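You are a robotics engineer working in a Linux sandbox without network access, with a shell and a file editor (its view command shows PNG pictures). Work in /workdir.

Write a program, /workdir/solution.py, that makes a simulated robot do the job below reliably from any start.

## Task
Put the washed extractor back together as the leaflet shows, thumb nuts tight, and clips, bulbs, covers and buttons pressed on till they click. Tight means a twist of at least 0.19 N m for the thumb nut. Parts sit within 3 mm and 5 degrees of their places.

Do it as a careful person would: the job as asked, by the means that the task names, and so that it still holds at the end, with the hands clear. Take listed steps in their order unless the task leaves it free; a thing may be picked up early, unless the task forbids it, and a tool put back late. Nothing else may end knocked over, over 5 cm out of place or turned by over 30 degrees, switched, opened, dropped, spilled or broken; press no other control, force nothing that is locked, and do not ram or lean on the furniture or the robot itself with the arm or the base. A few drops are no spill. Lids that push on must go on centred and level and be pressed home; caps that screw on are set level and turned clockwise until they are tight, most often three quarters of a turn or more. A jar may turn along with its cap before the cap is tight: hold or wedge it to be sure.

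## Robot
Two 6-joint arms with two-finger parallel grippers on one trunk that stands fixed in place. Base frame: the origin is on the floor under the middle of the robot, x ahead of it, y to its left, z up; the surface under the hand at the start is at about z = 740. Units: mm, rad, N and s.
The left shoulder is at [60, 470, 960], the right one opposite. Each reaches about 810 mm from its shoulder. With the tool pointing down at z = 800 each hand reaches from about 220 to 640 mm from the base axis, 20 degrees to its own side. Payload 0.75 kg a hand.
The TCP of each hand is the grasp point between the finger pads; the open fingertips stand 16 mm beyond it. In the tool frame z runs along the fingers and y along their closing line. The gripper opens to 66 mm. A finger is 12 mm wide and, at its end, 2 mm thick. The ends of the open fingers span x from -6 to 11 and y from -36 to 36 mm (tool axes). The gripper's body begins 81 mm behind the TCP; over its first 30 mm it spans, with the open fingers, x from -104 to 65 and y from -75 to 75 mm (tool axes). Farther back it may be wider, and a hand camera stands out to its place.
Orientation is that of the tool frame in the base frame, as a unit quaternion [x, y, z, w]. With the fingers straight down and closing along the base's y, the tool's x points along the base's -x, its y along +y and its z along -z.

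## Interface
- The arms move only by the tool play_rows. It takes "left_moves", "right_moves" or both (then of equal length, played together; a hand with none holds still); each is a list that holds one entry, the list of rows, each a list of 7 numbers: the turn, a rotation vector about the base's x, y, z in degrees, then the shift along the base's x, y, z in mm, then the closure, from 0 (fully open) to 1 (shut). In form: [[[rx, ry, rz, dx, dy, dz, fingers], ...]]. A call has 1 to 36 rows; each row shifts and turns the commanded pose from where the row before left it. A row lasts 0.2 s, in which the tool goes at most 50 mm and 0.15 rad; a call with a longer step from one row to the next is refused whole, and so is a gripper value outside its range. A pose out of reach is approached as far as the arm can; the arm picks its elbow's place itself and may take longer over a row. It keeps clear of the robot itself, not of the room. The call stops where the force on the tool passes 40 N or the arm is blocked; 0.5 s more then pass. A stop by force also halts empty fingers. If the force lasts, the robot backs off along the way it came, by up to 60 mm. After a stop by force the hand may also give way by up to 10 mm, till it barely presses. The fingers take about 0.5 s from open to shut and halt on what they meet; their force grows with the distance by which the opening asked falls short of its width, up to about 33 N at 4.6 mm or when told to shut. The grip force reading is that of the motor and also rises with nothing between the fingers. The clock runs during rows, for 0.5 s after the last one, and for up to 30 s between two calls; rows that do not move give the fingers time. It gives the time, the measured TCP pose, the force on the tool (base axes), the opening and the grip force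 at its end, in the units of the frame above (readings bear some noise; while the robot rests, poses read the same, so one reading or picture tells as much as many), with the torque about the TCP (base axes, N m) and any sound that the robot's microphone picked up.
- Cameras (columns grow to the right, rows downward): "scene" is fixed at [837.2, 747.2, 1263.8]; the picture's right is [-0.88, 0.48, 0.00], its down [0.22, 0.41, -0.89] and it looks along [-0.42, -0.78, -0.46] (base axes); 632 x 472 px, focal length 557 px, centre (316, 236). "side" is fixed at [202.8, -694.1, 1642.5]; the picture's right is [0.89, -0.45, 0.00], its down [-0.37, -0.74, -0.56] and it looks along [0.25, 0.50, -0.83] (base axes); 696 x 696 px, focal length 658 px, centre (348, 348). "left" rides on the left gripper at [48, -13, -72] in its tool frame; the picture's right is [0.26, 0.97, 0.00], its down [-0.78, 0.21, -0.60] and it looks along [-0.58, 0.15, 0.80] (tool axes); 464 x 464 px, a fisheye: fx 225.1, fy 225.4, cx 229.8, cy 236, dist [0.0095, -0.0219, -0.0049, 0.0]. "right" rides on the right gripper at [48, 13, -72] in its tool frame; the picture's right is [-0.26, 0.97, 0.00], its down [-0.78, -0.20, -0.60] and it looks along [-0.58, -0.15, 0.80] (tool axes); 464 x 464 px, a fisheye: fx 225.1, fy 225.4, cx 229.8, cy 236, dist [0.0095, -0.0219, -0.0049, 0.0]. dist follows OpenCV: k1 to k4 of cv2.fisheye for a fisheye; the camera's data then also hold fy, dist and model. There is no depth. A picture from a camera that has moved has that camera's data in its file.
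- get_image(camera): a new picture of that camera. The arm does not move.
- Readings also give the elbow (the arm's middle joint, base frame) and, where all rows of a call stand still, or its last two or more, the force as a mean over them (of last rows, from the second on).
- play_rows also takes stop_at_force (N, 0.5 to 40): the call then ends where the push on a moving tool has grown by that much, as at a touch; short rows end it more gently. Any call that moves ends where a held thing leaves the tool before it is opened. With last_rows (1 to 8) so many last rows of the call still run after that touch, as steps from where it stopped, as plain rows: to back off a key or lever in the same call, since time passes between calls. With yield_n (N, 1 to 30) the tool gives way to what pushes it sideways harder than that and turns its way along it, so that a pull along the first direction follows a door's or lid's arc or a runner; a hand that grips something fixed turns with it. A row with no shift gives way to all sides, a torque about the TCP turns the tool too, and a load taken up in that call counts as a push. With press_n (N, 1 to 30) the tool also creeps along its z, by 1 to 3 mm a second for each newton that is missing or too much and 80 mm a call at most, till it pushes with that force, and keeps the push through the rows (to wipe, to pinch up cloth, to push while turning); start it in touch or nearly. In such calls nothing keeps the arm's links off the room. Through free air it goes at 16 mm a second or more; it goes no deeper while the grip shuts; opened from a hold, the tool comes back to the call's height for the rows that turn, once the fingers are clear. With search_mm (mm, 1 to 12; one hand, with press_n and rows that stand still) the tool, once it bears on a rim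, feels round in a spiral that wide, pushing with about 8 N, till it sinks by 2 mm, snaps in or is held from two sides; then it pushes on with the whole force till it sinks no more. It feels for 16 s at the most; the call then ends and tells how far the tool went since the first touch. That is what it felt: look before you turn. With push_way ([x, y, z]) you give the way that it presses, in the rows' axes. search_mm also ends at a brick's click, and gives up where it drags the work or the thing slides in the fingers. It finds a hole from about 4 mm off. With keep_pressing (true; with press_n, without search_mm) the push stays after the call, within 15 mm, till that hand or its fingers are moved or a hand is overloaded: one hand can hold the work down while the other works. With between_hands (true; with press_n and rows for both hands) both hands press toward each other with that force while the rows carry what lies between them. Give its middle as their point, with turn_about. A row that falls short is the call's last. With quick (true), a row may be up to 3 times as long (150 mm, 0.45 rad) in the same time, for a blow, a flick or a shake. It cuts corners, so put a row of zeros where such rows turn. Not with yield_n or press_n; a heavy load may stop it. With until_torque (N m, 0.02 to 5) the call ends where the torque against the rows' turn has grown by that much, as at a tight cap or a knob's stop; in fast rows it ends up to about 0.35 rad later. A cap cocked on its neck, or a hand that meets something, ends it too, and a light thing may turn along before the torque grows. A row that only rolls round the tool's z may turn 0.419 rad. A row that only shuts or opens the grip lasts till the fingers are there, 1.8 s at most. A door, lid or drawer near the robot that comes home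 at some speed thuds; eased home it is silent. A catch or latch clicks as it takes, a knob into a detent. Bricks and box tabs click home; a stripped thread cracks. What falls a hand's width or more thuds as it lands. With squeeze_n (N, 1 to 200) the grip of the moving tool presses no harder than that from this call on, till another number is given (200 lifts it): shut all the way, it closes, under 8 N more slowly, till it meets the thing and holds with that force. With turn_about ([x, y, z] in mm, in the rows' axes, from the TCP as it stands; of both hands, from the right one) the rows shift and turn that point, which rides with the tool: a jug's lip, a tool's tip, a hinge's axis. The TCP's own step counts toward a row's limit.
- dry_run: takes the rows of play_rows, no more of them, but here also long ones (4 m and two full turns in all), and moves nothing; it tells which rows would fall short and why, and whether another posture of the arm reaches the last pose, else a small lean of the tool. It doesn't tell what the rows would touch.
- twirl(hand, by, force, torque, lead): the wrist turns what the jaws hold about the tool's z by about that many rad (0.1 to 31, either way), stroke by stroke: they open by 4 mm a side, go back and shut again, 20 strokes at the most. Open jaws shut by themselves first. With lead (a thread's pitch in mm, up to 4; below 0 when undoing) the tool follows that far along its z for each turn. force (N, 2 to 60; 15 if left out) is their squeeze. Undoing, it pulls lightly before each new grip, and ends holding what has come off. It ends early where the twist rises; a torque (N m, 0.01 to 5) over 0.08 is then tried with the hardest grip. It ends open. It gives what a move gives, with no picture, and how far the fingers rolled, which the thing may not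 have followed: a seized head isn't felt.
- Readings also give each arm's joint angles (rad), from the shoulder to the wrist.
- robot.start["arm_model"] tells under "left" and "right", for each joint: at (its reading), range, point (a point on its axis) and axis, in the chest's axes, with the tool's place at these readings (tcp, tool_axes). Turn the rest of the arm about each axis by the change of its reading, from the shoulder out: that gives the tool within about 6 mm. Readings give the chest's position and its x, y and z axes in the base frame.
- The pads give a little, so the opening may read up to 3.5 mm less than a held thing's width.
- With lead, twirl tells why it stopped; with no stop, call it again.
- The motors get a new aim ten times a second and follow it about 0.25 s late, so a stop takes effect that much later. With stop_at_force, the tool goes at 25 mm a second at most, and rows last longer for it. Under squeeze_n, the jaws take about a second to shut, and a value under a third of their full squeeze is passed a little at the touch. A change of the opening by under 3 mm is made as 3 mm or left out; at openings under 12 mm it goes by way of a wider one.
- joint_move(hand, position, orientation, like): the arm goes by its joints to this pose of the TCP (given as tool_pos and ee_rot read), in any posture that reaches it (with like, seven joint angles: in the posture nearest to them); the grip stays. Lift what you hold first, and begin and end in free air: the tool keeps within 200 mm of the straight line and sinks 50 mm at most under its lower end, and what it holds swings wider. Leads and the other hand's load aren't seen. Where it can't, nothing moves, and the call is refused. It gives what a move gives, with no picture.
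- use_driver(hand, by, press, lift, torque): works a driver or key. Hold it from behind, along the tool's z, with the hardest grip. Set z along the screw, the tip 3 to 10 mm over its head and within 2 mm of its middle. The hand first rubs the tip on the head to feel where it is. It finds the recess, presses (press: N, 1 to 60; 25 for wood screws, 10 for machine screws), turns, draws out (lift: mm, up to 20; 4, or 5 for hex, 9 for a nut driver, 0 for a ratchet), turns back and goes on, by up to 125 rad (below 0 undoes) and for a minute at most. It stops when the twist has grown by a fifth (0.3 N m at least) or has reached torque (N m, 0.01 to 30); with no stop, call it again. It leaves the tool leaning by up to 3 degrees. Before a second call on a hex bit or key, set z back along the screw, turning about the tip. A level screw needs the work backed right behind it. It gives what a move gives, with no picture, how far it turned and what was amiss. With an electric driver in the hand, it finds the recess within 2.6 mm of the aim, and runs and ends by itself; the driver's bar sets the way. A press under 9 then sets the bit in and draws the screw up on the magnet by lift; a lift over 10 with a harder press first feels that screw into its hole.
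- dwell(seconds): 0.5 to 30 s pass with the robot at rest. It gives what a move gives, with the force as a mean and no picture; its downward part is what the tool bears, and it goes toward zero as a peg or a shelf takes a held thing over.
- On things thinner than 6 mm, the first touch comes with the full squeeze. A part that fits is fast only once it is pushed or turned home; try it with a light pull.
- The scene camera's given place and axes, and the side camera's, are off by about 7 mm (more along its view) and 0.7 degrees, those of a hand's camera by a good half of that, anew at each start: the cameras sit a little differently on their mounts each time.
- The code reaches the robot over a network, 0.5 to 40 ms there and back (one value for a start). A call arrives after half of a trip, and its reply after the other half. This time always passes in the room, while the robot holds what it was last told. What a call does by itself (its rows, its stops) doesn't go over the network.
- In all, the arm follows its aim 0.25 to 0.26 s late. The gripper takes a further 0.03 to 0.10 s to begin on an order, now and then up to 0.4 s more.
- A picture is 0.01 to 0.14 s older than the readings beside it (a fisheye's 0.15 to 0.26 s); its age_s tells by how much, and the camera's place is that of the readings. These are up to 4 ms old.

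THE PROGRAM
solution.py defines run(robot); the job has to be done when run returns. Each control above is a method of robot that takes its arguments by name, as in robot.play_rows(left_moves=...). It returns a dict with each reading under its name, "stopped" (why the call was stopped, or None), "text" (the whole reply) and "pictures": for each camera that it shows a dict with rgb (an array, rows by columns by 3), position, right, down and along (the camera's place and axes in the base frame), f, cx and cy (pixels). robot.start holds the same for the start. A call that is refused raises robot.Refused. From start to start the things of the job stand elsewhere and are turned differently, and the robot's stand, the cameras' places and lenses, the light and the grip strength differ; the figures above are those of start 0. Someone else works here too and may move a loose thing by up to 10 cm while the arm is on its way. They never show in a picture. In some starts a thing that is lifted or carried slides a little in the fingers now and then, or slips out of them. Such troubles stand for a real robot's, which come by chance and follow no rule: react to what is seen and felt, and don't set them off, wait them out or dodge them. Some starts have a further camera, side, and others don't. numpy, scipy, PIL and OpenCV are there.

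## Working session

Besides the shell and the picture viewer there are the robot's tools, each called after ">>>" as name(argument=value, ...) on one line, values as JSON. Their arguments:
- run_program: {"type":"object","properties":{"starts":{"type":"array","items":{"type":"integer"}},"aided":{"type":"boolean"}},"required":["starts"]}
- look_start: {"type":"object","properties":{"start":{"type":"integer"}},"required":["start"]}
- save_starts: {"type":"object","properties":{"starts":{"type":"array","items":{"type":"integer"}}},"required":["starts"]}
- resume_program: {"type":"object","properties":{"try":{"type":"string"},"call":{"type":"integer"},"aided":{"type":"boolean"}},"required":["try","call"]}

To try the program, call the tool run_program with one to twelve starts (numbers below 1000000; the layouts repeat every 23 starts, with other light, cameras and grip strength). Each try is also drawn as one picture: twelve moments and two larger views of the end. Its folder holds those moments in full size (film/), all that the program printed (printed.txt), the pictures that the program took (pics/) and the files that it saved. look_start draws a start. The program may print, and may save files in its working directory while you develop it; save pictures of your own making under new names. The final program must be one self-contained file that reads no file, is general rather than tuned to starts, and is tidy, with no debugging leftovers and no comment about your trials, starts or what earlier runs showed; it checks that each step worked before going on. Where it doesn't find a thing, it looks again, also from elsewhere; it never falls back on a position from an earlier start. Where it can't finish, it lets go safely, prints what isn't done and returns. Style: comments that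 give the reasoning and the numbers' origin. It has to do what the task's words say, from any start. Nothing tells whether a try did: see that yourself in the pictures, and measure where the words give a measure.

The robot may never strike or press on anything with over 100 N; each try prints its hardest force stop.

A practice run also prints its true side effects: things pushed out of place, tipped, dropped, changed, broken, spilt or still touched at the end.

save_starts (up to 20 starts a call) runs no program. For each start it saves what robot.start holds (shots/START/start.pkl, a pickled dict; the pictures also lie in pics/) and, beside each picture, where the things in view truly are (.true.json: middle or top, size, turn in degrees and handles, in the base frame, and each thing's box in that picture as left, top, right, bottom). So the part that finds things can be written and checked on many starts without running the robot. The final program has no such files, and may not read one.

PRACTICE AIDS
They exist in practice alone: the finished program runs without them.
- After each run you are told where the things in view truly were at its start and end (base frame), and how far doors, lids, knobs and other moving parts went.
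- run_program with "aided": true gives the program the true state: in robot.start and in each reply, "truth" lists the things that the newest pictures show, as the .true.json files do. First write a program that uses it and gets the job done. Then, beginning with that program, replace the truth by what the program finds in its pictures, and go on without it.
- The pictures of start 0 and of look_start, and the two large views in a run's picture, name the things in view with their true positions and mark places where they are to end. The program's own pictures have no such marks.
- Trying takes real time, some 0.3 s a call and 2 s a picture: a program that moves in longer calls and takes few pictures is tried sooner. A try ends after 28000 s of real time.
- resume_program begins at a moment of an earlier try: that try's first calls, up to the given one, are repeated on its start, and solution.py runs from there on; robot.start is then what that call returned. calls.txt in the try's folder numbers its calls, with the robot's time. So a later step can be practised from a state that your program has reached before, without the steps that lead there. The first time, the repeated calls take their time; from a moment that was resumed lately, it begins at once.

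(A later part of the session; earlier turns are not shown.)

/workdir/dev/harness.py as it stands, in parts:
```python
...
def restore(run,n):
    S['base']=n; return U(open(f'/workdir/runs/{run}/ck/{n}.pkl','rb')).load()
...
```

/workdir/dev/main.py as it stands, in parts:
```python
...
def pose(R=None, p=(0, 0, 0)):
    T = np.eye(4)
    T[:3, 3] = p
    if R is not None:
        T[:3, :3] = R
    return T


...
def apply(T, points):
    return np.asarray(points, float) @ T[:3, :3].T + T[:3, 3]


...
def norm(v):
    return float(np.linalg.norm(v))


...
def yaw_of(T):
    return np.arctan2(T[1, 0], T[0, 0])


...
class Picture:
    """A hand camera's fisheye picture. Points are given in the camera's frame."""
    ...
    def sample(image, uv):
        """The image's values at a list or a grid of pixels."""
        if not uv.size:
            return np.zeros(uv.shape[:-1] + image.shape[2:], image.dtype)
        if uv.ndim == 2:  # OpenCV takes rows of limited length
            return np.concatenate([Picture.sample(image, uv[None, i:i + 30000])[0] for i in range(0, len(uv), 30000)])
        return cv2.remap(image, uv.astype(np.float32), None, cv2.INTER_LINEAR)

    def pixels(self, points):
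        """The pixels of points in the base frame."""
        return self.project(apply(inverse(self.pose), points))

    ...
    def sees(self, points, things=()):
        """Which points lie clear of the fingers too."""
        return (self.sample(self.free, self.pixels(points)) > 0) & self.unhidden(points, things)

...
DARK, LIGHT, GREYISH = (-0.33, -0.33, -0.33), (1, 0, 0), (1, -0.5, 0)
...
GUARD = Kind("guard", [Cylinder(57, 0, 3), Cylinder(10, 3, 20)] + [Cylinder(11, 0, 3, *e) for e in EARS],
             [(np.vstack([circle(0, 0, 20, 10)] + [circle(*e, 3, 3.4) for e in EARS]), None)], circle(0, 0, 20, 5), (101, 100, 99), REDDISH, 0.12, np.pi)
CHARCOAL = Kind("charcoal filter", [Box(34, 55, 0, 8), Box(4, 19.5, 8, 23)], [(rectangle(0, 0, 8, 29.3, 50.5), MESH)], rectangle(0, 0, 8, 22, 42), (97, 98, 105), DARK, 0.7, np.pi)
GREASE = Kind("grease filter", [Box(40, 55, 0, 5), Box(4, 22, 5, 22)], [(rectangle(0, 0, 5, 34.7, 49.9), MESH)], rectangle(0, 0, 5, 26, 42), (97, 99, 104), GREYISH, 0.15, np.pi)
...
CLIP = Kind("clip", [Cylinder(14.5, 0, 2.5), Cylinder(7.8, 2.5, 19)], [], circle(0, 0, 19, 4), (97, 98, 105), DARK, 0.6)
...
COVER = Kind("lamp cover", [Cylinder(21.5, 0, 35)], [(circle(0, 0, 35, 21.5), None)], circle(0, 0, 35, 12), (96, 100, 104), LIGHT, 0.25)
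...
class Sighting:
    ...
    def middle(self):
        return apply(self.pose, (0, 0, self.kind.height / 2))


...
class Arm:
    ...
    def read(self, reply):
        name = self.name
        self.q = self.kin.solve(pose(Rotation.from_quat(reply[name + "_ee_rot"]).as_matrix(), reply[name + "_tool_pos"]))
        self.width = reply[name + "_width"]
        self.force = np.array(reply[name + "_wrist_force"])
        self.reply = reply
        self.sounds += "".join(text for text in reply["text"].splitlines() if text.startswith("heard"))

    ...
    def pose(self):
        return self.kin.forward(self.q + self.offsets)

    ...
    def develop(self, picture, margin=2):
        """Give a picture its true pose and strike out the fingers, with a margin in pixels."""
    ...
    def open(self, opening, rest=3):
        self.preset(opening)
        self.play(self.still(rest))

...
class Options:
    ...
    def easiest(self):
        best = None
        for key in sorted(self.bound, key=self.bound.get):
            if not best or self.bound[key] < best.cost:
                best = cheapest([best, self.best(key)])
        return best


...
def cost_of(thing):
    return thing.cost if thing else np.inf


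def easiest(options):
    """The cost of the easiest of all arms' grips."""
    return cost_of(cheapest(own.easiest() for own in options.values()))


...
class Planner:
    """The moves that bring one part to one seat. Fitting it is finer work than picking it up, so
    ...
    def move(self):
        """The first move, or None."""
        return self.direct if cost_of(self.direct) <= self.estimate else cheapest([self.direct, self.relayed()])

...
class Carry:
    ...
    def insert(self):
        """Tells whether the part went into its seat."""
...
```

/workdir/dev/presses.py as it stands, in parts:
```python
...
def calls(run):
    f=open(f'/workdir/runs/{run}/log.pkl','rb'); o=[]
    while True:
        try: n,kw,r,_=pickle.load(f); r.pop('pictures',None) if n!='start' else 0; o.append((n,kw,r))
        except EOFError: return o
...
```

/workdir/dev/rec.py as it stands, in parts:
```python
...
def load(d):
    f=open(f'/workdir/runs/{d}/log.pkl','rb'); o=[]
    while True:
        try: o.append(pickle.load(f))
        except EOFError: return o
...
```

View /workdir/v/m1.png

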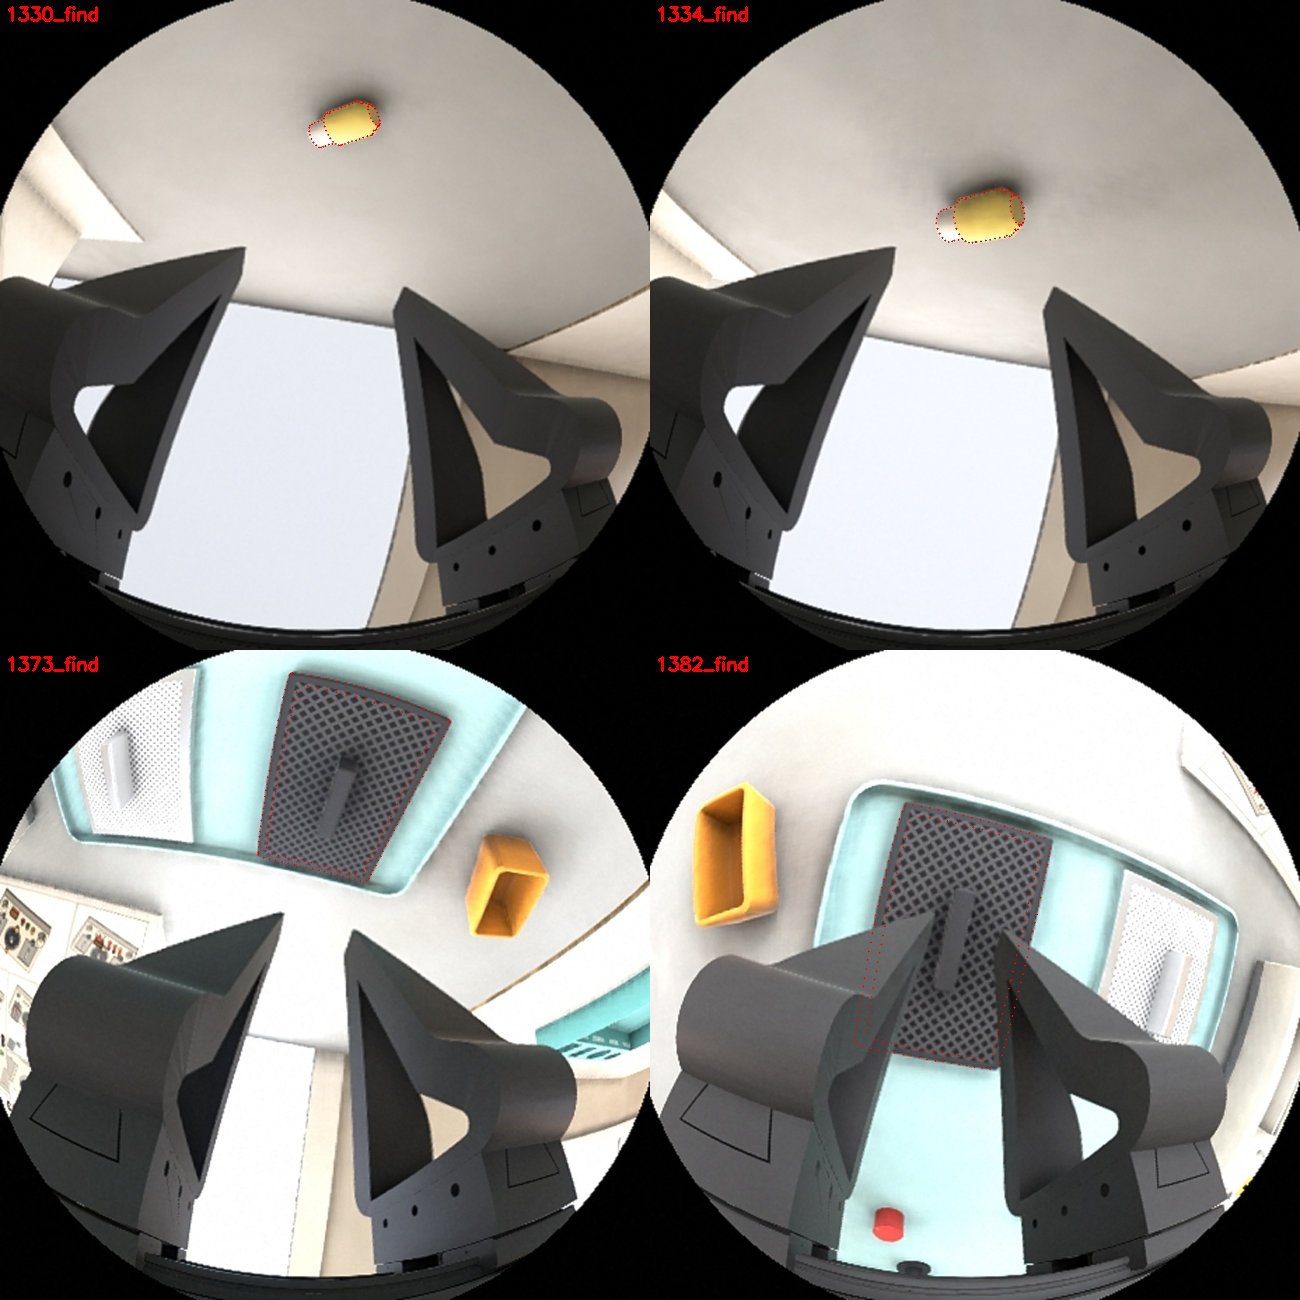

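```bash
cd /workdir; cat src/20_picture.py | sed -n 1,140p; cat src/35_parts.py
```

```text
# ----------------------------------------------------------------------------------------------
# Shapes. A solid is an upright cylinder or box; an edge sample is a point and a tangent, with the
# top face on the tangent's left.
# ----------------------------------------------------------------------------------------------

def line(a, b, step=4.0):
    a, b = np.array(a, float), np.array(b, float)
    count = max(2, int(norm(b - a) / step))
    share = (np.arange(count)[:, None] + 1) / (count + 1)
    return np.hstack([a + share * (b - a), np.tile((b - a) / norm(b - a), (count, 1))])


def circle(x, y, z, r, step=3.0):
    a = np.linspace(0, 2 * np.pi, max(16, int(2 * np.pi * r / step)), endpoint=False)
    return np.stack([x + r * np.cos(a), y + r * np.sin(a), z + 0 * a, -np.sin(a), np.cos(a), 0 * a], 1)


def rectangle(x, y, z, half_x, half_y, step=4.0):
    corners = [(x + i * half_x, y + j * half_y, z) for i, j in ((-1, -1), (1, -1), (1, 1), (-1, 1))]
    return np.vstack([line(corners[i - 1], corners[i], step) for i in range(4)])


def hole(edges):
    return edges * [1, 1, 1, -1, -1, -1]


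class Cylinder:
    def __init__(self, radius, low, high, x=0.0, y=0.0):
        self.radius, self.low, self.high, self.middle = radius, low, high, np.array([x, y])

    def rim(self, z):
        return circle(*self.middle, z, self.radius, max(2.0, self.radius / 10))

    def uprights(self, eye):
        """Where the side's outline stands as seen from the eye."""
        d = eye[:2] - self.middle
        half = np.arccos(min(self.radius / (norm(d) + 1e-9), 1))
        return [self.middle + self.radius * rot_z(np.arctan2(d[1], d[0]) + s * half)[:2, 0] for s in (-1, 1)]

    def beside(self, P):
        return np.hypot(*(P[:, :2] - self.middle).T) - self.radius

    def crossing(self, P, D):
        """The stretch of each ray P + t D that lies within the outline."""
        p, d = P[:, :2] - self.middle, D[:, :2]
        a, b = (d * d).sum(1) + 1e-12, (p * d).sum(1)
        root = np.sqrt(np.maximum(b * b - a * ((p * p).sum(1) - self.radius ** 2), 0))
        return (-b - root) / a, (-b + root) / a


class Box:
    def __init__(self, half_x, half_y, low, high, x=0.0, y=0.0, corner=0.0):
        self.half, self.low, self.high, self.middle = np.array([half_x, half_y]), low, high, np.array([x, y])
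        self.corner = corner  # the radius of its upright edges

    def rim(self, z):
        edges = rectangle(*self.middle, z, *self.half)
        return edges[self.beside(edges) < 0.2]

    def uprights(self, eye):
        axes = [self.middle + (self.half - self.corner) * (i, j) for i in (-1, 1) for j in (-1, 1)]
        return [u for a in axes for u in Cylinder(self.corner, 0, 0, *a).uprights(eye)] if self.corner else axes

    def beside(self, P):
        d = np.abs(P[:, :2] - self.middle) - self.half + self.corner
        return np.hypot(*np.maximum(d, 0).T) + np.minimum(d.max(1), 0) - self.corner

    def crossing(self, P, D):
        ends = (np.array([-self.half, self.half])[:, None] + self.middle - P[:, :2]) / (D[:, :2] + 1e-9)
        return ends.min(0).max(1), ends.max(0).min(1)


def distance(solids, P):
    """From each point to the nearest solid; below zero inside one."""
    out = np.full(len(P), np.inf)
    for solid in solids:
        a, b = solid.beside(P), np.maximum(solid.low - P[:, 2], P[:, 2] - solid.high)
        out = np.minimum(out, np.hypot(np.maximum(a, 0), np.maximum(b, 0)) + np.minimum(np.maximum(a, b), 0))
    return out


def hidden(solids, P, eye):
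    """Which points have more than a millimetre of solid between them and the eye."""
    D = eye - P
    length, out = np.linalg.norm(D, axis=1), np.zeros(len(P), bool)
    for solid in solids:
        enter, leave = solid.crossing(P, D)
        ends = (np.array([[solid.low], [solid.high]]) - P[:, 2]) / (D[:, 2] + 1e-9)
        inside = np.minimum(np.minimum(leave, ends.max(0)), 1) - np.maximum(np.maximum(enter, ends.min(0)), 0)
        out |= inside * length > 1
    return out


def outline(solids, others, eye):
    """The edge samples that bound some solids as seen from the eye, less those behind others."""
    E = np.vstack([s.rim(z) for s in solids for z in (s.low, s.high)]
                  + [line((*u, s.low), (*u, s.high), 2) for s in solids if s.high - s.low > 4 for u in s.uprights(eye)])
    across = np.cross(eye - E[:, :3], E[:, 3:])
    across /= np.linalg.norm(across, axis=1, keepdims=True) + 1e-9
    left, right = (hidden(solids, 2 * (E[:, :3] + 0.6 * s * across) - eye, eye) for s in (1, -1))
    return np.where(right[:, None], hole(E), E)[(left != right) & ~hidden(others, E[:, :3], eye)]


# ----------------------------------------------------------------------------------------------
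# Pictures and edge fitting
# ----------------------------------------------------------------------------------------------

MESH = "mesh"  # as a tone: the picture's texture


class Picture:
    """A hand camera's fisheye picture. Points are given in the camera's frame."""

    def __init__(self, data):
        self.raw = np.asarray(data["rgb"], np.uint8)
        self.cast = np.ones(3, np.float32)
        self.focal = np.array([data["f"], data.get("fy", data["f"])])
        self.centre = np.array([data["cx"], data["cy"]])
        self.dist = np.array(data["dist"])
        axes = np.array([data["right"], data["down"], data["along"]]).T
        self.pose = self.given = pose(Rotation.from_matrix(axes).as_matrix(), data["position"])
        self.free = self.disc = np.zeros(self.raw.shape[:2], np.uint8)  # free: the lens's disc less the fingers
        cv2.circle(self.disc, tuple(int(c) for c in self.centre), 233, 1, -1)
        self.disc[[0, 1, -2, -1]] = self.disc[:, [0, 1, -2, -1]] = 0

    def logs(self):
        """The logs of the colours, a little blurred; in them a contrast is the same in light and shade."""
        return cv2.GaussianBlur(np.log(self.raw + np.float32(15)), (0, 0), 0.8)

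    def texture(self):
        """High on a mesh, which varies in two directions at once; low on faces and straight edges."""
        both = cv2.GaussianBlur(np.sqrt(cv2.cornerMinEigenVal(self.logs.mean(2), 5, 3).clip(0)), (0, 0), 2.2)
        return 150 * both / (cv2.blur(cv2.dilate(both, np.ones((21, 21))), (9, 9)) + 0.008)

    def pale(self):
        """High for white alone."""
        return np.minimum.reduce(cv2.split(self.raw)).astype(np.float32)

# ----------------------------------------------------------------------------------------------
# The loose parts. Sizes are measured in the hand cameras' pictures; a part's origin is the middle
# of its foot.
# ----------------------------------------------------------------------------------------------

TRAY_FLOOR = 4.0
# Tones: mixes of red, green and blue in which a part is lighter than what lies round it. Those
# that sum to zero are blind to shadows.
YELLOWISH, REDDISH, GREENISH, BLUISH, TEAL = (1, 0, -1), (1, -1, 0), (-0.5, 1, -0.5), (0, -1, 1), (-1, 0.5, 0.5)
DARK, LIGHT, GREYISH = (-0.33, -0.33, -0.33), (1, 0, 0), (1, -0.5, 0)


class Kind:
    """solids: its shape; marks: edges on its upper side; face: points where it has its colour
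    (red, green and blue in shares of 300); contrast: its tone against the table or a tray, in
    log units; period: the turn after which it looks the same, 0 if it is round."""

    def __init__(self, name, solids, marks, face, colour, tone, contrast, period=0.0, plain=()):
        self.name, self.solids, self.marks, self.face = name, [*solids, *plain], marks, face[:, :3]
        self.colour, self.tone, self.contrast, self.period = np.array(colour), tone, contrast, period
        self.toned, self.plain = solids, plain  # the plain solids have another colour
        self.rims = np.vstack([s.rim(z) for s in self.solids for z in (s.low, s.high)])
        self.height, self.radius = self.rims[:, 2].max(), np.hypot(*self.rims[:, :2].T).max()

    def edges(self, picture, things=(), toned=True):
        """For a Fit: the outline, in the part's tone or in any change of colour, and the marks."""
        def in_view(T):
            eye = apply(inverse(T), picture.pose[:3, 3])
            groups = [(outline(self.toned, self.plain, eye), self.tone if toned else None)]
            groups += [(outline(self.plain, self.toned, eye), None)] if self.plain else []
            groups += [(marks[marks[:, 2] < eye[2] - 15], tone) for marks, tone in self.marks]
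            return [(E[picture.unhidden(apply(T, E[:, :3]), things)], tone) for E, tone in groups if len(E)]

        return in_view

    def evidence(self, picture, edges, T, shifts):
        """For each shift of the part at T: how many of its edge samples show their contrast, and
        how many are in view."""
        shown = count = np.zeros(len(shifts))
        for samples, tone in edges(T):
            strength, free = picture.strengths(T, samples, shifts, tone, self.contrast)
            shown, count = shown + (free * strength).sum(1), count + free.sum(1)
        return shown, count

    def locate(self, picture, edges, guesses, shifts, fit, odds=None):
        """The best fit from the places where the edges show best; edge fitting alone would catch
        on a mesh or a tray's rim. `fit` refines a pose; `odds` tells how much support an unlikely
        one has to have beyond the others."""
        def score(T, shifts=np.zeros((1, 3))):
            shown, count = self.evidence(picture, edges, T, shifts)
            return shown - (0.35 + (odds(T) if odds else 0)) * count

        scores = [score(T, shifts) for T in guesses]
        fits = [fit(shifted(guesses[i], shifts[scores[i].argmax()])) for i in np.argsort([-s.max() for s in scores])[:3]]
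        return max(fits, key=lambda f: score(f.pose)[0] + 0.5 * f.support * f.count)

    def clearness(self, picture, edges, fit):
        """From 0 to 1: how well a fit's edges lie on those of the picture, and show their
        contrast. A mesh frays a third of them."""
        shown, count = self.evidence(picture, edges, fit.pose, np.zeros((1, 3)))
        frayed = any(tone is MESH for _, tone in self.marks)
        return float(min(1, fit.support * min(1, shown[0] / max(0.85 * count[0], 1)) * (1.45 if frayed else 1)))

    def likeness(self, picture, T, things=()):
        """From 0 to 1: how well the colour fits."""
        spots = apply(T, self.face)
        spots = spots[picture.sees(spots, things)]
        if len(spots) < 3:
            return 0.0
        colour = np.median(picture.sample(picture.raw, picture.pixels(spots)), 0) / picture.cast + 1e-3
        if norm(self.colour - 100) < 10 and (colour.mean() > 90 if self.tone is DARK else colour.mean() < 50):
            return 0.0  # black and grey differ in lightness alone
        allowed = 7 + 0.2 * norm(self.colour - 100)
        return float(np.exp(-0.5 * (norm(300 * colour / colour.sum() - self.colour) / allowed) ** 2))


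def button(name, colour, tone, contrast):
    return Kind(name + " button", [Cylinder(10, 0, 18)], [(circle(0, 0, 18, 10), None)], circle(0, 0, 18, 4), colour, tone, contrast)


EARS = [(0, -65), (0, 65)]
IMPELLER = Kind("impeller", [Cylinder(50, 0, 28)], [(np.vstack([circle(0, 0, 28, 41, 5), circle(0, 0, 18, 11), circle(0, 0, 18, 3.2)]), None)],
                circle(0, 0, 28, 45), (63, 93, 143), BLUISH, 0.3)
GUARD = Kind("guard", [Cylinder(57, 0, 3), Cylinder(10, 3, 20)] + [Cylinder(11, 0, 3, *e) for e in EARS],
             [(np.vstack([circle(0, 0, 20, 10)] + [circle(*e, 3, 3.4) for e in EARS]), None)], circle(0, 0, 20, 5), (101, 100, 99), REDDISH, 0.12, np.pi)
CHARCOAL = Kind("charcoal filter", [Box(34, 55, 0, 8), Box(4, 19.5, 8, 23)], [(rectangle(0, 0, 8, 29.3, 50.5), MESH)], rectangle(0, 0, 8, 22, 42), (97, 98, 105), DARK, 0.7, np.pi)
GREASE = Kind("grease filter", [Box(40, 55, 0, 5), Box(4, 22, 5, 22)], [(rectangle(0, 0, 5, 34.7, 49.9), MESH)], rectangle(0, 0, 5, 26, 42), (97, 99, 104), GREYISH, 0.15, np.pi)
CUP = Kind("grease cup", [Box(30.2, 17.1, 27, 30.5, corner=6.5), Box(28.3, 16.7, 0, 27, corner=6.5)],
           [(hole(Box(27.4, 14.1, 0, 0, corner=2.5).rim(31.8)), LIGHT)], rectangle(0, 0, 30, 27, 14), (150, 100, 50), YELLOWISH, 0.6, np.pi)
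NUT = Kind("thumb nut", [Cylinder(12.4, 3.5, 15), Cylinder(7.5, 0, 3.5)], [(hole(circle(0, 0, 15, 3.15)), LIGHT), (circle(0, 0, 15, 12.4), None)], circle(0, 0, 15, 7.5), (134, 112, 54), YELLOWISH, 0.6)
CLIP = Kind("clip", [Cylinder(14.5, 0, 2.5), Cylinder(7.8, 2.5, 19)], [], circle(0, 0, 19, 4), (97, 98, 105), DARK, 0.6)
BULB = Kind("bulb", [Cylinder(8.1, 9.4, 24.3), Cylinder(6.7, 24.3, 26.6), Cylinder(5.2, 26.6, 28.8)], [(circle(0, 0, 28.8, 5), None)],
            np.vstack([circle(0, 0, z, 3) for z in (15, 21)]), (122, 112, 66), YELLOWISH, 0.4, plain=[Cylinder(6.1, 0, 9.4)])
COVER = Kind("lamp cover", [Cylinder(21.5, 0, 35)], [(circle(0, 0, 35, 21.5), None)], circle(0, 0, 35, 12), (96, 100, 104), LIGHT, 0.25)
BUTTONS = {"red": button("red", (182, 61, 57), REDDISH, 0.7), "green": button("green", (82, 141, 77), GREENISH, 0.35),
           "yellow": button("yellow", (145, 123, 33), YELLOWISH, 0.9)}
PALE = (GUARD, GREASE, COVER, *BUTTONS.values())  # their tone doesn't tell them from the body
COUNTS = {IMPELLER: 1, GUARD: 1, CHARCOAL: 2, GREASE: 2, CUP: 1, NUT: 3, CLIP: 2, BULB: 2, COVER: 2, **{b: 1 for b in BUTTONS.values()}}


def aligned(kind, T, like):
    """Of the poses in which the part looks as at T, the one turned most nearly like another."""
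    D = T[:3, :3].T @ like[:3, :3]
    spin = np.arctan2(D[1, 0] - D[0, 1], D[0, 0] + D[1, 1])
    return T @ pose(rot_z(spin - wrap(spin, kind.period) if kind.period else spin))


class Sighting:
    def __init__(self, kind, T, merit):
        self.kind, self.pose, self.merit = kind, T, merit

    @property
    def middle(self):
        return apply(self.pose, (0, 0, self.kind.height / 2))


def is_lying(T):
    return bool(abs(T[2, 2]) < 0.5)


def lying(kind, middle, yaw, floor):
    """A round part on its side, its top toward yaw; its x points down."""
    R = rot_z(yaw) @ rot_y(np.pi / 2)
    return pose(R, np.array([*middle[:2], floor + kind.radius]) - R[:, 2] * kind.height / 2)


def floor_under(picture, middle, radius):
    """The trays are teal; the table is grey."""
    ring = circle(middle[0], middle[1], TABLE, radius + 4)[:, :3]
    colour = picture.sample(picture.raw, picture.pixels(ring[picture.sees(ring)])) / picture.cast
    return TABLE + TRAY_FLOOR * (len(colour) > 0 and np.mean(colour[:, 1] > 1.11 * colour[:, 0]) > 0.4)


class PlanView:
    """A picture laid on a level plane a little over the table, in logs of its colours."""
    STEP = 2.5

    def __init__(self, picture, height, around, span, things):
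        self.grid = level_grid(around[:2] - span, around[:2] + span, TABLE + height, self.STEP)
        uv = picture.pixels(self.grid)
        self.logs = np.log(picture.sample(picture.raw, uv) / picture.cast + 15)
        self.free = picture.sample(picture.free, uv).astype(np.float32)
        for solids, T in things:
            back = inverse(T)
            self.free.flat[hidden(solids, apply(back, self.grid.reshape(-1, 3)), apply(back, picture.pose[:3, 3]))] = 0

    def blobs(self, kind, mix):
        """Places and turns at which a band just inside the part's footprint is lighter in a mix
        of the colours than a band just outside."""
        skip = 2 if kind.radius > 40 else 1
        tone, free = (self.logs @ np.array(mix, np.float32))[::skip, ::skip], self.free[::skip, ::skip].copy()
        best, turn = np.zeros_like(tone), np.zeros_like(tone)
        for yaw, bands in footprints(kind, skip * self.STEP):
            means = []
            for band in bands:
                total, share = (cv2.filter2D(a, -1, band, borderType=cv2.BORDER_CONSTANT) for a in (tone * free, free))
                means.append(np.where(share > 0.5, total / np.maximum(share, 0.5), np.nan))
            score = np.nan_to_num(means[0] - means[1]) / kind.contrast
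            best, turn = np.maximum(best, score), np.where(score > best, yaw, turn)
        peaks = np.argwhere((best > 0.45) & (best == cv2.dilate(best, np.ones((9, 9)))))
        return [(self.grid[skip * i, skip * j], turn[i, j]) for i, j in sorted(peaks, key=lambda ij: -best[tuple(ij)])[:6]]


@functools.cache
def footprints(kind, step):
    half, out = step * np.ceil((kind.radius + 9) / step), []
    window = level_grid((-half, -half), (half + 1, half + 1), 0, step)
    for yaw in np.arange(0, kind.period + 1e-3, 10 * DEG)[:18]:
        off = np.min([s.beside(window.reshape(-1, 3) @ rot_z(yaw)) for s in kind.solids], 0).reshape(window.shape[:2])
        out.append((yaw, [(band / band.sum()).astype(np.float32) for band in ((off < -1) & (off > -7), (off > 3) & (off < 9))]))
    return out


def spread_out(span, step, first, second):
    """Shifts on a round grid in the plane of two directions."""
    a, b = np.mgrid[-span:span + 0.01:step, -span:span + 0.01:step].reshape(2, -1, 1)
    return (a * first + b * second)[np.hypot(a, b)[:, 0] <= span]


def fit_resting(picture, kind, guess, things, span=0.0, turns=(0,), leeway=1.0):
    """Fit a part that rests on a level surface, whose height is known to a millimetre or two. It
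    may lie so many mm from the guess, turned by about one of these degrees. Where the part is
    expected, its colour gets some leeway."""
    spins, edges, middle = kind.period > 0 or is_lying(guess), kind.edges(picture, things, kind is not GUARD), apply(guess, (0, 0, kind.height / 2))
    spread = [10, 10, 1.2, 0.3 * DEG, 0.3 * DEG, (20 if spins else 0.1) * DEG]

    def fit(T):
        return Fit(picture, T, edges, (4, 3, 2) if span else (7, 4, 3, 2), T, spread, doubt=0.3)

    guesses = [turned(guess, rot_z(a * DEG), middle) for a in (turns if spins else (0,))]
    best = kind.locate(picture, edges, guesses, spread_out(span, 1.5, *np.eye(3)[:2]), fit) if span else fit(guess)
    in_view = picture.sees(apply(best.pose, kind.rims[:, :3]), things).mean()
    return Sighting(kind, best.pose, kind.clearness(picture, edges, best) * min(1, leeway * kind.likeness(picture, best.pose, things)) * min(1, 1.3 * in_view))


def fit_held(picture, kind, guess, pad, things):
    """Fit a part between the pads. It can slide there and pivot about their closing line, but
    hardly move otherwise; it is taken to have stayed as it was unless the picture says it hasn't."""
    edges, axes = kind.edges(picture, things, kind not in PALE), picture.tool[:3, :3]

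    def fit(T, slide=3.0, pivot=4.0):
        return Fit(picture, T, edges, (4, 3, 2, 2), T, [slide, 0.7, slide, 0.7 * DEG, pivot * DEG, 1.2 * DEG], axes, doubt=0.3)

    def odds(T):  # a small part's outline tells little of its pivot
        return 5 * norm(gap(guess, T)[3:]) / kind.radius

    still = fit(guess, 1.0, 1.0 if kind.radius < 25 else 2.5)
    if still.support > 0.88:
        return still
    pivots = [turned(guess, from_rotvec(axes[:, 1] * a * DEG), pad) for a in np.arange(-48, 49, 4 if kind.radius > 25 else 8)]
    moved = kind.locate(picture, edges, pivots, spread_out(10.5, 1.5, axes[:, 0], axes[:, 2]), fit, odds)
    return moved if moved.support > still.support + 0.07 + odds(moved.pose) else still


def detect(picture, kinds, around, span, things):
    """The parts of these kinds that the picture shows within a span of a place, each with a merit."""
    out, plans = [], {}
    for kind in kinds:
        height = 5 if kind.solids[0].high < 10 else 18 if kind.solids[0].high >= 28 else 10
        if height not in plans:
            plans[height] = PlanView(picture, height, around, span, things)
        mixes = [kind.tone] + [LIGHT] * (kind is GUARD)  # on the grey table it differs in lightness alone
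        for middle, yaw in (blob for mix in mixes for blob in plans[height].blobs(kind, mix)):
            floor = floor_under(picture, middle, kind.radius)
            upright = pose(rot_z(yaw), [*middle[:2], floor])
            if kind is BULB:  # the blob is its glass alone
                guesses = [(lying(kind, middle, 0, floor), 6, range(0, 360, 20)), (upright, 9, (0,))]
            else:  # the cup is so tall and the guard so open that their blobs tell little
                guesses = [(upright, *{CUP: (12, range(0, 180, 12)), GUARD: (6, range(0, 180, 9))}.get(kind, (0, (0,))))]
            out += [fit_resting(picture, kind, T, things, off, turns) for T, off, turns in guesses if kind.likeness(picture, T, things) > 0.05]
    for sighting in out:  # on its side, seen from its end, a bulb looks much as if it stood
        sighting.merit *= 0.65 if sighting.kind is BULB and not is_lying(sighting.pose) else 1
    return [s for s in out if s.merit > 0.25]
```

```bash
cd /workdir; sed -n 140,260p src/20_picture.py; cat src/30_body.py src/60_survey.py
```

```text
    def _stretch(self, angle):
        a, k = np.minimum(angle * angle, 1.7), self.dist
        return 1 + a * (k[0] + a * (k[1] + a * (k[2] + a * k[3])))

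    def project(self, P):
        r = np.hypot(P[..., 0], P[..., 1]) + 1e-9
        angle = np.arctan2(r, P[..., 2])
        return P[..., :2] * (angle * self._stretch(angle) / r)[..., None] * self.focal + self.centre

    def ray(self, uv):
        x = (np.asarray(uv, float) - self.centre) / self.focal
        angle = r = np.hypot(x[..., 0], x[..., 1]) + 1e-9
        for _ in range(6):
            angle = r / self._stretch(angle)
        return np.concatenate([x * (np.sin(angle) / r)[..., None], np.cos(angle)[..., None]], -1)

    @staticmethod
    def sample(image, uv):
        """The image's values at a list or a grid of pixels."""
        if not uv.size:
            return np.zeros(uv.shape[:-1] + image.shape[2:], image.dtype)
        if uv.ndim == 2:  # OpenCV takes rows of limited length
            return np.concatenate([Picture.sample(image, uv[None, i:i + 30000])[0] for i in range(0, len(uv), 30000)])
        return cv2.remap(image, uv.astype(np.float32), None, cv2.INTER_LINEAR)

    def pixels(self, points):
        """The pixels of points in the base frame."""
        return self.project(apply(inverse(self.pose), points))

    def unhidden(self, points, things):
        """Which points lie clear of the things, each its solids and its pose."""
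        shown = np.ones(len(points), bool)
        for solids, T in things:
            back = inverse(T)
            shown &= ~hidden(solids, apply(back, points), apply(back, self.pose[:3, 3]))
        return shown

    def sees(self, points, things=()):
        """Which points lie clear of the fingers too."""
        return (self.sample(self.free, self.pixels(points)) > 0) & self.unhidden(points, things)

    def strengths(self, T, edges, shifts, tone, contrast):
        """For each shift of a thing at T and each of its edge samples: how much of its contrast
        the picture has there (0 to 1), and whether the fingers leave it in view."""
        P = apply(T, edges[:, :3])
        along = self.pixels(P + 0.1 * edges[:, 3:] @ T[:3, :3].T) - self.pixels(P)
        across = 1.8 * along[:, ::-1] * [1, -1] / (np.linalg.norm(along, axis=1, keepdims=True) + 1e-9)
        uv, image = self.pixels(P + shifts[:, None]), self.texture if tone is MESH else self.logs
        step = self.sample(image, uv + across) - self.sample(image, uv - across)
        if tone is MESH:
            strength = step / 25
        else:
            strength = np.linalg.norm(step, axis=2) / 0.3 if tone is None else step @ np.float32(tone) / min(0.7 * contrast, 0.4)
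        return strength.clip(0, 1), self.sample(self.free, uv)

    def offsets(self, T, edges, reach, tone):
        """For each edge sample of a thing at T (base frame): how far along its normal the picture
        has an edge (px), how steep that is, and how the offset changes with a small motion of the
        thing in its own axes. With a tone (a mix of the colours, or an image) only a rise of it
        toward the face counts, without one any change of colour."""
        M = inverse(self.pose) @ T
        P = apply(M, edges[:, :3])
        uv = self.project(P)
        slopes = np.stack([self.project(P + 0.01 * axis) - uv for axis in M[:3, :3].T], 1) * 100
        along = (slopes * edges[:, 3:, None]).sum(1)
        along /= np.linalg.norm(along, axis=1, keepdims=True) + 1e-9
        normal = along[:, ::-1] * [1, -1]
        steps = np.arange(-reach - 1, reach + 1.01, 0.5)
        grid = uv[:, None] + steps[:, None] * normal[:, None]
        image = tone if isinstance(tone, np.ndarray) else self.texture if tone is MESH else self.raw
        profile = sum(self.sample(image, grid + k * along[:, None]).astype(np.float32) for k in (-0.8, 0, 0.8)) / 3
        if isinstance(tone, tuple):
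            profile = profile @ (tone / self.cast)
        rise, at = (profile[:, 3:] - profile[:, :-3]) / 1.5, (steps[3:] + steps[:-3]) / 2
        if rise.ndim == 3:
            rise = np.linalg.norm(rise, axis=2)
        peak = (rise[:, 1:-1] >= rise[:, :-2]) & (rise[:, 1:-1] > rise[:, 2:])
        merit = peak * np.maximum(rise[:, 1:-1], 0) * np.exp(-(at[1:-1] / reach) ** 2)
        best, row = merit.argmax(1) + 1, np.arange(len(uv))
        a, b, c = rise[row, best - 1], rise[row, best], rise[row, best + 1]
        offset = at[best] + np.clip(0.25 * (a - c) / np.minimum(a - 2 * b + c, -1e-6), -0.5, 0.5)
        shift = (slopes * normal[:, None]).sum(2)
        sharp = 0.45 if tone is MESH else 1  # a mesh's border is ragged
        return sharp * offset, b * (merit.max(1) > 0), sharp * np.hstack([shift, np.cross(edges[:, :3], shift)])


class Fit:
    """A thing's pose refined on the edges of a picture, looked for within so many pixels, round
    after round. `edges(T)` gives them, as pairs of samples and the tone that shows them. The prior
    is a pose and its spread along and about the given axes. Blur and shading make a thing look a
    little larger or smaller (`bleed`, in px, give or take `doubt`), which says nothing of its distance."""

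    def __init__(self, picture, T, edges, reaches, prior, spread, axes=np.eye(3), bleed=0.0, doubt=0.01):
        own = np.eye(7) / np.r_[spread, doubt][:, None]
        own[:6, :6] = own[:6, :6] @ np.kron(np.eye(2), axes.T @ T[:3, :3])
        stiffness = information = own.T @ own
        self.pose, self.support, self.count = T, 0.0, 0
        for reach in reaches:
            groups = [(samples[picture.sees(apply(self.pose, samples[:, :3]))], tone) for samples, tone in edges(self.pose)]
            seen = [picture.offsets(self.pose, samples, reach, tone) for samples, tone in groups if len(samples)]
            if not seen:
                break
            offset, slope, J = (np.concatenate(x) for x in zip(*seen))
            offset, J = offset + bleed, np.c_[J, np.ones(len(J))]
            trust, pull, x = np.clip((slope - 2.5) / 10, 0, 1), np.r_[gap(self.pose, prior), 0], np.zeros(7)  # grain stays under 2.5
            for share in (1, 0.5, 0.3, 0.2):  # outliers lose their say step by step
                weight = 2 * trust / (1 + ((offset - J @ x) / max(reach * share, 0.6)) ** 2) ** 2
                information = J.T @ (J * weight[:, None]) + stiffness
                x = np.linalg.solve(information, J.T @ (weight * offset) + stiffness @ pull)
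            self.pose = self.pose @ small(x[:6])
            agree = np.minimum(4 * trust, 1) * (np.abs(offset - J @ x) < 0.9)
            self.support, self.count = float(agree.mean()), len(offset)
        self.information = information[:6, :6]

# ----------------------------------------------------------------------------------------------
# The extractor's body, measured in the hand cameras' pictures. Its frame: x along the long side,
# y toward the back (away from the buttons), z = 0 in the top face.
# ----------------------------------------------------------------------------------------------

TABLE = 740.0
BODY_HEIGHT = 52.3
BODY_HALF = (179.5, 112.7)
FAN = (0.0, 32.3)
WELLS = [(-120.0, 32.3), (120.0, 32.3)]
POCKET = (62.1, -82.8)
STUDS = [(0.0, -32.7), (0.0, 97.3)]
PEGS = [(-120.0, -32.7), (120.0, -32.7)]
SOCKETS = [(-148.0, -81.0), (148.0, -81.0)]
DISCS = {"red": (-11.8, -79.9), "green": (-49.8, -79.9), "yellow": (-87.9, -79.9)}
OPENINGS = ([Cylinder(54.4, -40, 0, *FAN), Box(31.85, 18.9, -20, 0, *POCKET)] + [Box(42, 57.15, -30, 0, *w) for w in WELLS]
            + [Cylinder(13.4, 0, 0, *d) for d in DISCS.values()])
TOP_EDGES = np.vstack([rectangle(0, 0, 0, *BODY_HALF, 5)] + [hole(o.rim(0)) for o in OPENINGS])


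class Casing(Box):
    def crossing(self, P, D):
        """What lies in a well can be seen through its opening."""
        enter, leave = super().crossing(P, D)
        within = np.flatnonzero((self.beside(P) < 0) & (P[:, 2] < 0))
        if len(within):
            through = within[distance(OPENINGS, P[within] - D[within] * P[within, 2:] / D[within, 2:]) < 1e-6]
            leave[through] = enter[through]
        return enter, leave


BODY = [Casing(*BODY_HALF, -BODY_HEIGHT, 0)]


def level_grid(low, high, z, step):
    """Points on a level plane; rows go along y, columns along x."""
    x, y = np.meshgrid(np.arange(low[0], high[0], step), np.arange(low[1], high[1], step))
    return np.stack([x, y, np.full(x.shape, float(z))], -1)


def body_guesses(picture):
    """Rough poses of the body: where the picture, laid on the top face's plane, is white on the
    face and darker in its openings and round it."""
    step, z = 5.0, TABLE + BODY_HEIGHT
    grid = level_grid((0, -650), (950, 650), z, step)
    uv = picture.pixels(grid)
    pale, free = picture.sample(picture.pale(), uv), picture.sample(picture.free, uv)
    white = np.percentile(pale[free > 0], 95)
    evidence = (np.clip((pale / white - 0.8) / 0.12, -1, 1) * free).astype(np.float32)
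    window = level_grid((-240, -240), (241, 241), 0, step)
    found = []
    for yaw in np.arange(0, 360, 5) * DEG:
        P = window.reshape(-1, 3) @ rot_z(yaw)
        outside = BODY[0].beside(P)
        face = (outside < 0) & (distance(OPENINGS, P) > 0)
        template = np.where(face, 1, -1.0 * (outside < 20)).astype(np.float32).reshape(window.shape[:2])
        _, score, _, (column, row) = cv2.minMaxLoc(cv2.filter2D(evidence, -1, template, borderType=cv2.BORDER_CONSTANT))
        found.append((score, pose(rot_z(yaw), grid[row, column])))
    return [T for _, T in sorted(found, key=lambda f: -f[0])[:4]]


def fit_body(picture, guess, spread, reaches, things=()):
    """Fit the top face's edges. White spreads over a darker neighbour by about 0.28 px."""
    pale = picture.pale()
    return Fit(picture, guess, lambda T: [(TOP_EDGES[picture.unhidden(apply(T, TOP_EDGES[:, :3]), things)], pale)],
               reaches, guess, spread, bleed=0.28)


def colour_cast(pictures, body):
    """The colour that the white top face takes on, where it isn't overexposed."""
    spots = level_grid((-170, -105), (170, 105), 0, 8).reshape(-1, 3)
    spots = apply(body, spots[distance(OPENINGS, spots) > 6])
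    seen = np.vstack([p.sample(p.raw, p.pixels(spots[p.sees(spots)])) for p in pictures]).astype(np.float32)
    seen = seen[(seen.max(1) < 250) & (seen.min(1) > 120)]
    return np.median(seen / seen.mean(1, keepdims=True), 0) if len(seen) > 20 else np.ones(3, np.float32)


def search_body(picture, guesses, things=()):
    """The best fit from guesses that may be a few centimetres and degrees off."""
    best = None
    for guess in guesses:
        for shift in ((0, 0, 0), (0, 0, 15), (0, 0, -15), (12, 12, 0), (-12, 12, 0), (12, -12, 0), (-12, -12, 0)):
            fit = fit_body(picture, shifted(guess, shift), [30] * 3 + [0.1] * 3, (14, 10, 7, 5, 3, 2, 2), things)
            if best is None or fit.support * fit.count > best.support * best.count:
                best = fit
            if best.support > 0.8 and best.count > 150:
                return best
    return best


# ----------------------------------------------------------------------------------------------
# The first look round
# ----------------------------------------------------------------------------------------------

def locate_body(arms, robot):
    """A first pose of the body, good to a few centimetres."""
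    pictures = [arm.develop(Picture(robot.start["pictures"][arm.name]), 20) for arm in arms]
    fits = [search_body(p, body_guesses(p)) for p in pictures]
    for arm in arms:
        arm.park()
    elsewhere = [(arm, y) for y in (60, 260) for arm in arms]
    while not any(fit.support > 0.6 and fit.count > 150 for fit in fits):
        if not elsewhere:
            return None
        arm, y = elsewhere.pop(0)
        arm.swing(pose(tool_axes(0, 15 * DEG), (400, arm.side * y, 1000)))
        picture = arm.develop(arm.look(), 20)
        fits = [search_body(picture, body_guesses(picture))]
        arm.park()
    best = max(fits, key=lambda fit: fit.support ** 3 * fit.count).pose
    return pose(rot_z(yaw_of(best)), [*best[:2, 3], TABLE + BODY_HEIGHT])


def survey_poses(arm, body):
    """In along the near part of the arm's side, round the body with the wrist turned every way
    (which tells the joints' offsets apart), and to and fro over the middle and the far part."""
    side, z = arm.side, TABLE + 180
    near = [pose(tool_axes(side * heading * DEG, 0), (390, side * y, z)) for y, heading in ((570, 0), (380, -15), (190, 15), (20, -20))]
    aim, over = body[:3, 3] + [-10, side * 50, 0], []
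    for turn, tilt, height in ((85, 12, 120), (40, 35, 110), (0, -8, 150), (-40, 35, 110), (-85, 12, 120)):
        heading = arm.kin.bearing(aim) + side * turn * DEG
        over.append(pose(tool_axes(heading, tilt * DEG), aim + height * (UP - 0.7 * np.tan(tilt * DEG) * toward(heading))))
    spots = [(body[0, 3] + 100, side * body[1, 3] + 70, 26), (520, 230, 12), (510, 410, 10), (510, 590, 10), (650, 540, 28), (640, 330, 28)]
    far = [pose(tool_axes(arm.kin.bearing((x, side * y)), tilt * DEG), (x, side * y, z)) for x, y, tilt in spots]
    return [arm.within_reach(T) for T in near + over + far]


def body_views(pictures, body, rough):
    """The body's pose in the camera for each picture that shows much of it from near by."""
    views = []
    for arm, picture in pictures:
        if arm.develop(picture).sees(apply(body, TOP_EDGES[:, :3])).sum() < 200 or norm(gap(picture.pose, body)[:3]) > 400:
            continue
        guesses = [body]
        if rough:
            guesses += [T for T in body_guesses(picture) if norm(gap(T, body) * [1, 1, 1, 300, 300, 300]) < 150]
        fit = search_body(picture, guesses)
        if fit.support > 0.75 and fit.count > 150:
            views.append((arm, picture, inverse(picture.pose) @ fit.pose))
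    return views


def survey(arms, body):
    """Pictures of the whole table; they also calibrate the arms. Gives them and the body's pose."""
    pictures, fingers = [], {}
    for arm in arms:
        own = []
        for T in survey_poses(arm, body):
            arm.swing(T)
            own.append(arm.look())
        arm.park()
        fingers[arm] = arm.fit_fingers(own)
        arm.mount = inverse(fingers[arm].pose) @ arm.given_mount
        pictures += [(arm, picture) for picture in own]
    for rough in (True, False):
        views = body_views(pictures, body, rough)
        body = calibrate(arms, views, fingers, body)
    for arm in arms:
        arm.cast = colour_cast([picture for owner, picture, _ in views if owner is arm], body)
    return [arm.develop(picture) for arm, picture in pictures], body
```

```bash
cd /workdir; cat > /tmp/ex.py <<'E'
import sys; sys.path.insert(0,'/workdir/dev')
from harness import *
from rec import load
for d in sorted(glob.glob('/workdir/runs/016_*')):
    run=os.path.basename(d); L=load(run); n=min(int(os.path.basename(f)[:-4]) for f in glob.glob(d+'/ck/*.pkl')); job=restore(run,n); out=[]
    for a in job.arms:
        fl=[];ch=[];gr=[];sat=[]
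        for i,(nm,kw,r,_) in enumerate(L):
            if nm=='get_image' and kw['camera']==a.name:
                a.read(L[i-1][2]); p=a.develop(Picture(r['pictures'][a.name])); m=(p.disc>0)&(p.free==0); m[415:]=0
                f=np.median(p.raw[m].mean(1)); fl.append(f); sat.append((p.raw[p.free>0].min(1)>250).mean())
                if i<200:
                  for s in job.scene.loose:
                    if s.kind in (CHARCOAL,CLIP,GREASE,COVER,GUARD) and norm(s.middle-p.pose[:3,3])<300:
                        sp=apply(s.pose,s.kind.face); sp=sp[p.sees(sp)]
                        if len(sp)>5 and i<94: (ch if s.kind.tone is DARK else gr).append((np.median(p.sample(p.raw,p.pixels(sp)),0).mean(),f))
        ch,gr=np.array(ch or [(1,1)]),np.array(gr or [(1,1)])
        out.append(f"finger {np.percentile(fl,[2,50,98]).round()} sat{np.percentile(sat,95):.2f} black max {ch[:,0].max():.0f} /f {(ch[:,0]/ch[:,1]).max():.1f} grey min {gr[:,0].min():.0f} /f {(gr[:,0]/gr[:,1]).min():.1f}")
    print(run[9:],' | '.join(out))
E
python3 /tmp/ex.py
```

```text
46 finger [24. 31. 42.] sat0.00 black max 55 /f 1.5 grey min 167 /f 4.3 | finger [30. 36. 54.] sat0.02 black max 50 /f 1.4 grey min 126 /f 3.6
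52 finger [28. 35. 52.] sat0.00 black max 60 /f 1.5 grey min 182 /f 4.1 | finger [32. 40. 53.] sat0.10 black max 58 /f 1.3 grey min 120 /f 3.0
54 finger [27. 35. 45.] sat0.00 black max 56 /f 1.5 grey min 171 /f 4.2 | finger [35. 43. 57.] sat0.13 black max 70 /f 1.5 grey min 134 /f 3.0
55 finger [26. 35. 65.] sat0.01 black max 65 /f 1.4 grey min 170 /f 4.2 | finger [30. 37. 46.] sat0.03 black max 57 /f 1.5 grey min 139 /f 3.6
56 finger [43. 53. 65.] sat0.36 black max 83 /f 1.6 grey min 247 /f 3.6 | finger [21. 28. 45.] sat0.00 black max 45 /f 1.6 grey min 104 /f 3.7
58 finger [33. 39. 50.] sat0.02 black max 61 /f 1.6 grey min 173 /f 4.2 | finger [29. 36. 46.] sat0.03 black max 57 /f 1.4 grey min 120 /f 3.7
59 finger [30. 37. 46.] sat0.00 black max 66 /f 1.5 grey min 186 /f 4.0 | finger [34. 40. 48.] sat0.06 black max 60 /f 1.4 grey min 167 /f 4.0
60 finger [26. 36. 49.] sat0.00 black max 61 /f 1.3 grey min 187 /f 4.2 | finger [27. 34. 41.] sat0.01 black max 56 /f 1.6 grey min 127 /f 4.0
63 finger [29. 37. 63.] sat0.01 black max 66 /f 1.5 grey min 163 /f 4.1 | finger [29. 36. 46.] sat0.00 black max 54 /f 1.4 grey min 121 /f 3.3
65 finger [23. 32. 43.] sat0.00 black max 59 /f 1.4 grey min 161 /f 4.0 | finger [25. 31. 38.] sat0.00 black max 54 /f 1.5 grey min 111 /f 3.7
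66 finger [49. 61. 90.] sat0.42 black max 100 /f 1.6 grey min 253 /f 3.3 | finger [27. 34. 44.] sat0.00 black max 54 /f 1.7 grey min 95 /f 3.2
68 finger [31. 40. 50.] sat0.04 black max 62 /f 1.5 grey min 182 /f 4.4 | finger [35. 41. 50.] sat0.05 black max 69 /f 1.4 grey min 129 /f 2.8
```

```bash
cd /workdir; ls runs/016_start46/ck; cat > /tmp/b.py <<'E'
import sys; sys.path.insert(0,'/workdir/dev')
from presses import *
job=restore('016_start46',1406); sc=job.scene
for p in sc.loose: print(p.kind.name,p.middle.round(),round(np.degrees(np.arctan2(p.pose[1,2],p.pose[0,2]))) if p.kind is BULB else '')
print('body',sc.body[:2,3],[ (T[:2,3].round(),round(yaw_of(T)/DEG)) for T in sc.ground.trays],sc.ground.front,[s.round() for s in sc.ground.stands])
for p in sc.loose:
    if p.kind is BULB:
        for s in STEPS[7]:
            P=Planner(sc,job.arms,p,s); print(p.middle.round(),[cost_of(o.easiest()) for o in P.picks.values()],[cost_of(o.easiest()) for o in P.places.values()],P.move and P.move.cost)
import re
for d in sorted(glob.glob('/workdir/runs/01[56]_*')):
    run=os.path.basename(d); L=None; out=[]
    for l in open(d+'/notes.txt'):
        if ' MOVE ' in l: mv=l
        if ' grip ' in l and 'MOVE bulb' in mv:
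            L=L or calls(run); n=int(l.split()[0]); s='left' if l.split()[2]=='l' else 'right'; r=L[n-1][2] if L[n-1][0]!='get_image' else L[n-2][2]; R=Rotation.from_quat(r[s+'_ee_rot']).as_matrix()
            t=[t for t in r['truth'] if 'bulb' in t['name'] and norm(np.array(t['centre'])-r[s+'_tool_pos'])<40]
            if t and t[0]['tilt']>45: out.append(f"{mv.split('tilts=[')[1].split()[0][:-2]}:{l.split('width=')[1].split()[0][:-1]}/{l.split('want=')[1].split('.')[0].strip()}")
    print(run[9:],out,end=' ')
print(t)
E
python3 /tmp/b.py
```

```text
1285.pkl
1346.pkl
1406.pkl
1452.pkl
1507.pkl
151.pkl
1557.pkl
1798.pkl
1824.pkl
1850.pkl
326.pkl
357.pkl
912.pkl
94.pkl
yellow button [419. 162. 753.] 
lamp cover [353.  98. 761.] 
red button [ 340. -400.  753.] 
green button [ 371. -400.  753.] 
lamp cover [ 459. -441.  762.] 
bulb [ 290. -337.  748.] 153
bulb [515. 372. 748.] -11
grease cup [463. 263. 759.] 
body [ 375.9 -139.6] [(array([465., 191.]), -179), (array([ 468., -468.]), 0)] 260.0 [array([ 418., -377.,  744.]), array([417., 108., 744.])]
[ 290. -337.  748.] [inf, inf] [np.float64(8.552509751373488), np.float64(8.122214733948857)] None
[ 290. -337.  748.] [inf, inf] [inf, np.float64(8.203483236520068)] None
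[515. 372. 748.] [np.float64(6.282141855892129), inf] [np.float64(8.552509751373488), np.float64(8.122214733948857)] 284.05422960634695
[515. 372. 748.] [np.float64(6.282141855892129), inf] [inf, np.float64(8.203483236520068)] 349.6816431920087
12 ['45:14.5/16', '0:19.1/16', '45:14.7/16'] 22 ['45:14.3/16', '45:14.6/16'] 3 ['-40:14.4/16', '45:14.4/16'] 4 ['0:14.6/16', '45:14.6/16', '40:14.6/16', '45:14.6/16'] 8 ['0:14.3/16', '45:14.3/16', '-40:14.3/16'] 9 ['-40:14.4/16', '45:14.4/16'] 46 ['-30:14.4/16'] 52 ['36:27.9/28', '45:14.3/16', '40:0.0/16'] 54 ['-30:14.5/16', '-40:14.5/16'] 55 ['45:14.4/16', '-40:14.4/16'] 56 ['45:14.6/16', '45:14.6/16'] 58 ['45:14.4/16', '0:19.2/16', '45:14.4/16'] 59 ['0:14.4/16', '45:14.6/16', '27:14.4/16', '45:14.4/16'] 60 ['0:14.4/16', '45:14.4/16', '27:14.4/16', '45:14.6/16'] 63 ['45:14.5/16', '-35:14.4/16'] 65 ['0:14.6/16', '45:14.8/16', '45:14.6/16'] 66 ['0:14.5/16', '45:14.5/16', '45:14.4/16'] 68 ['45:14.3/16', '45:14.5/16'] [{'name': 'plug-in bulb', 'centre': [433.0, -519.0, 758.0], 'size': [16.0, 16.0, 29.0], 'yaw': -8.0, 'tilt': 0, 'foot_top_z': [744.0, 773.0]}]
```

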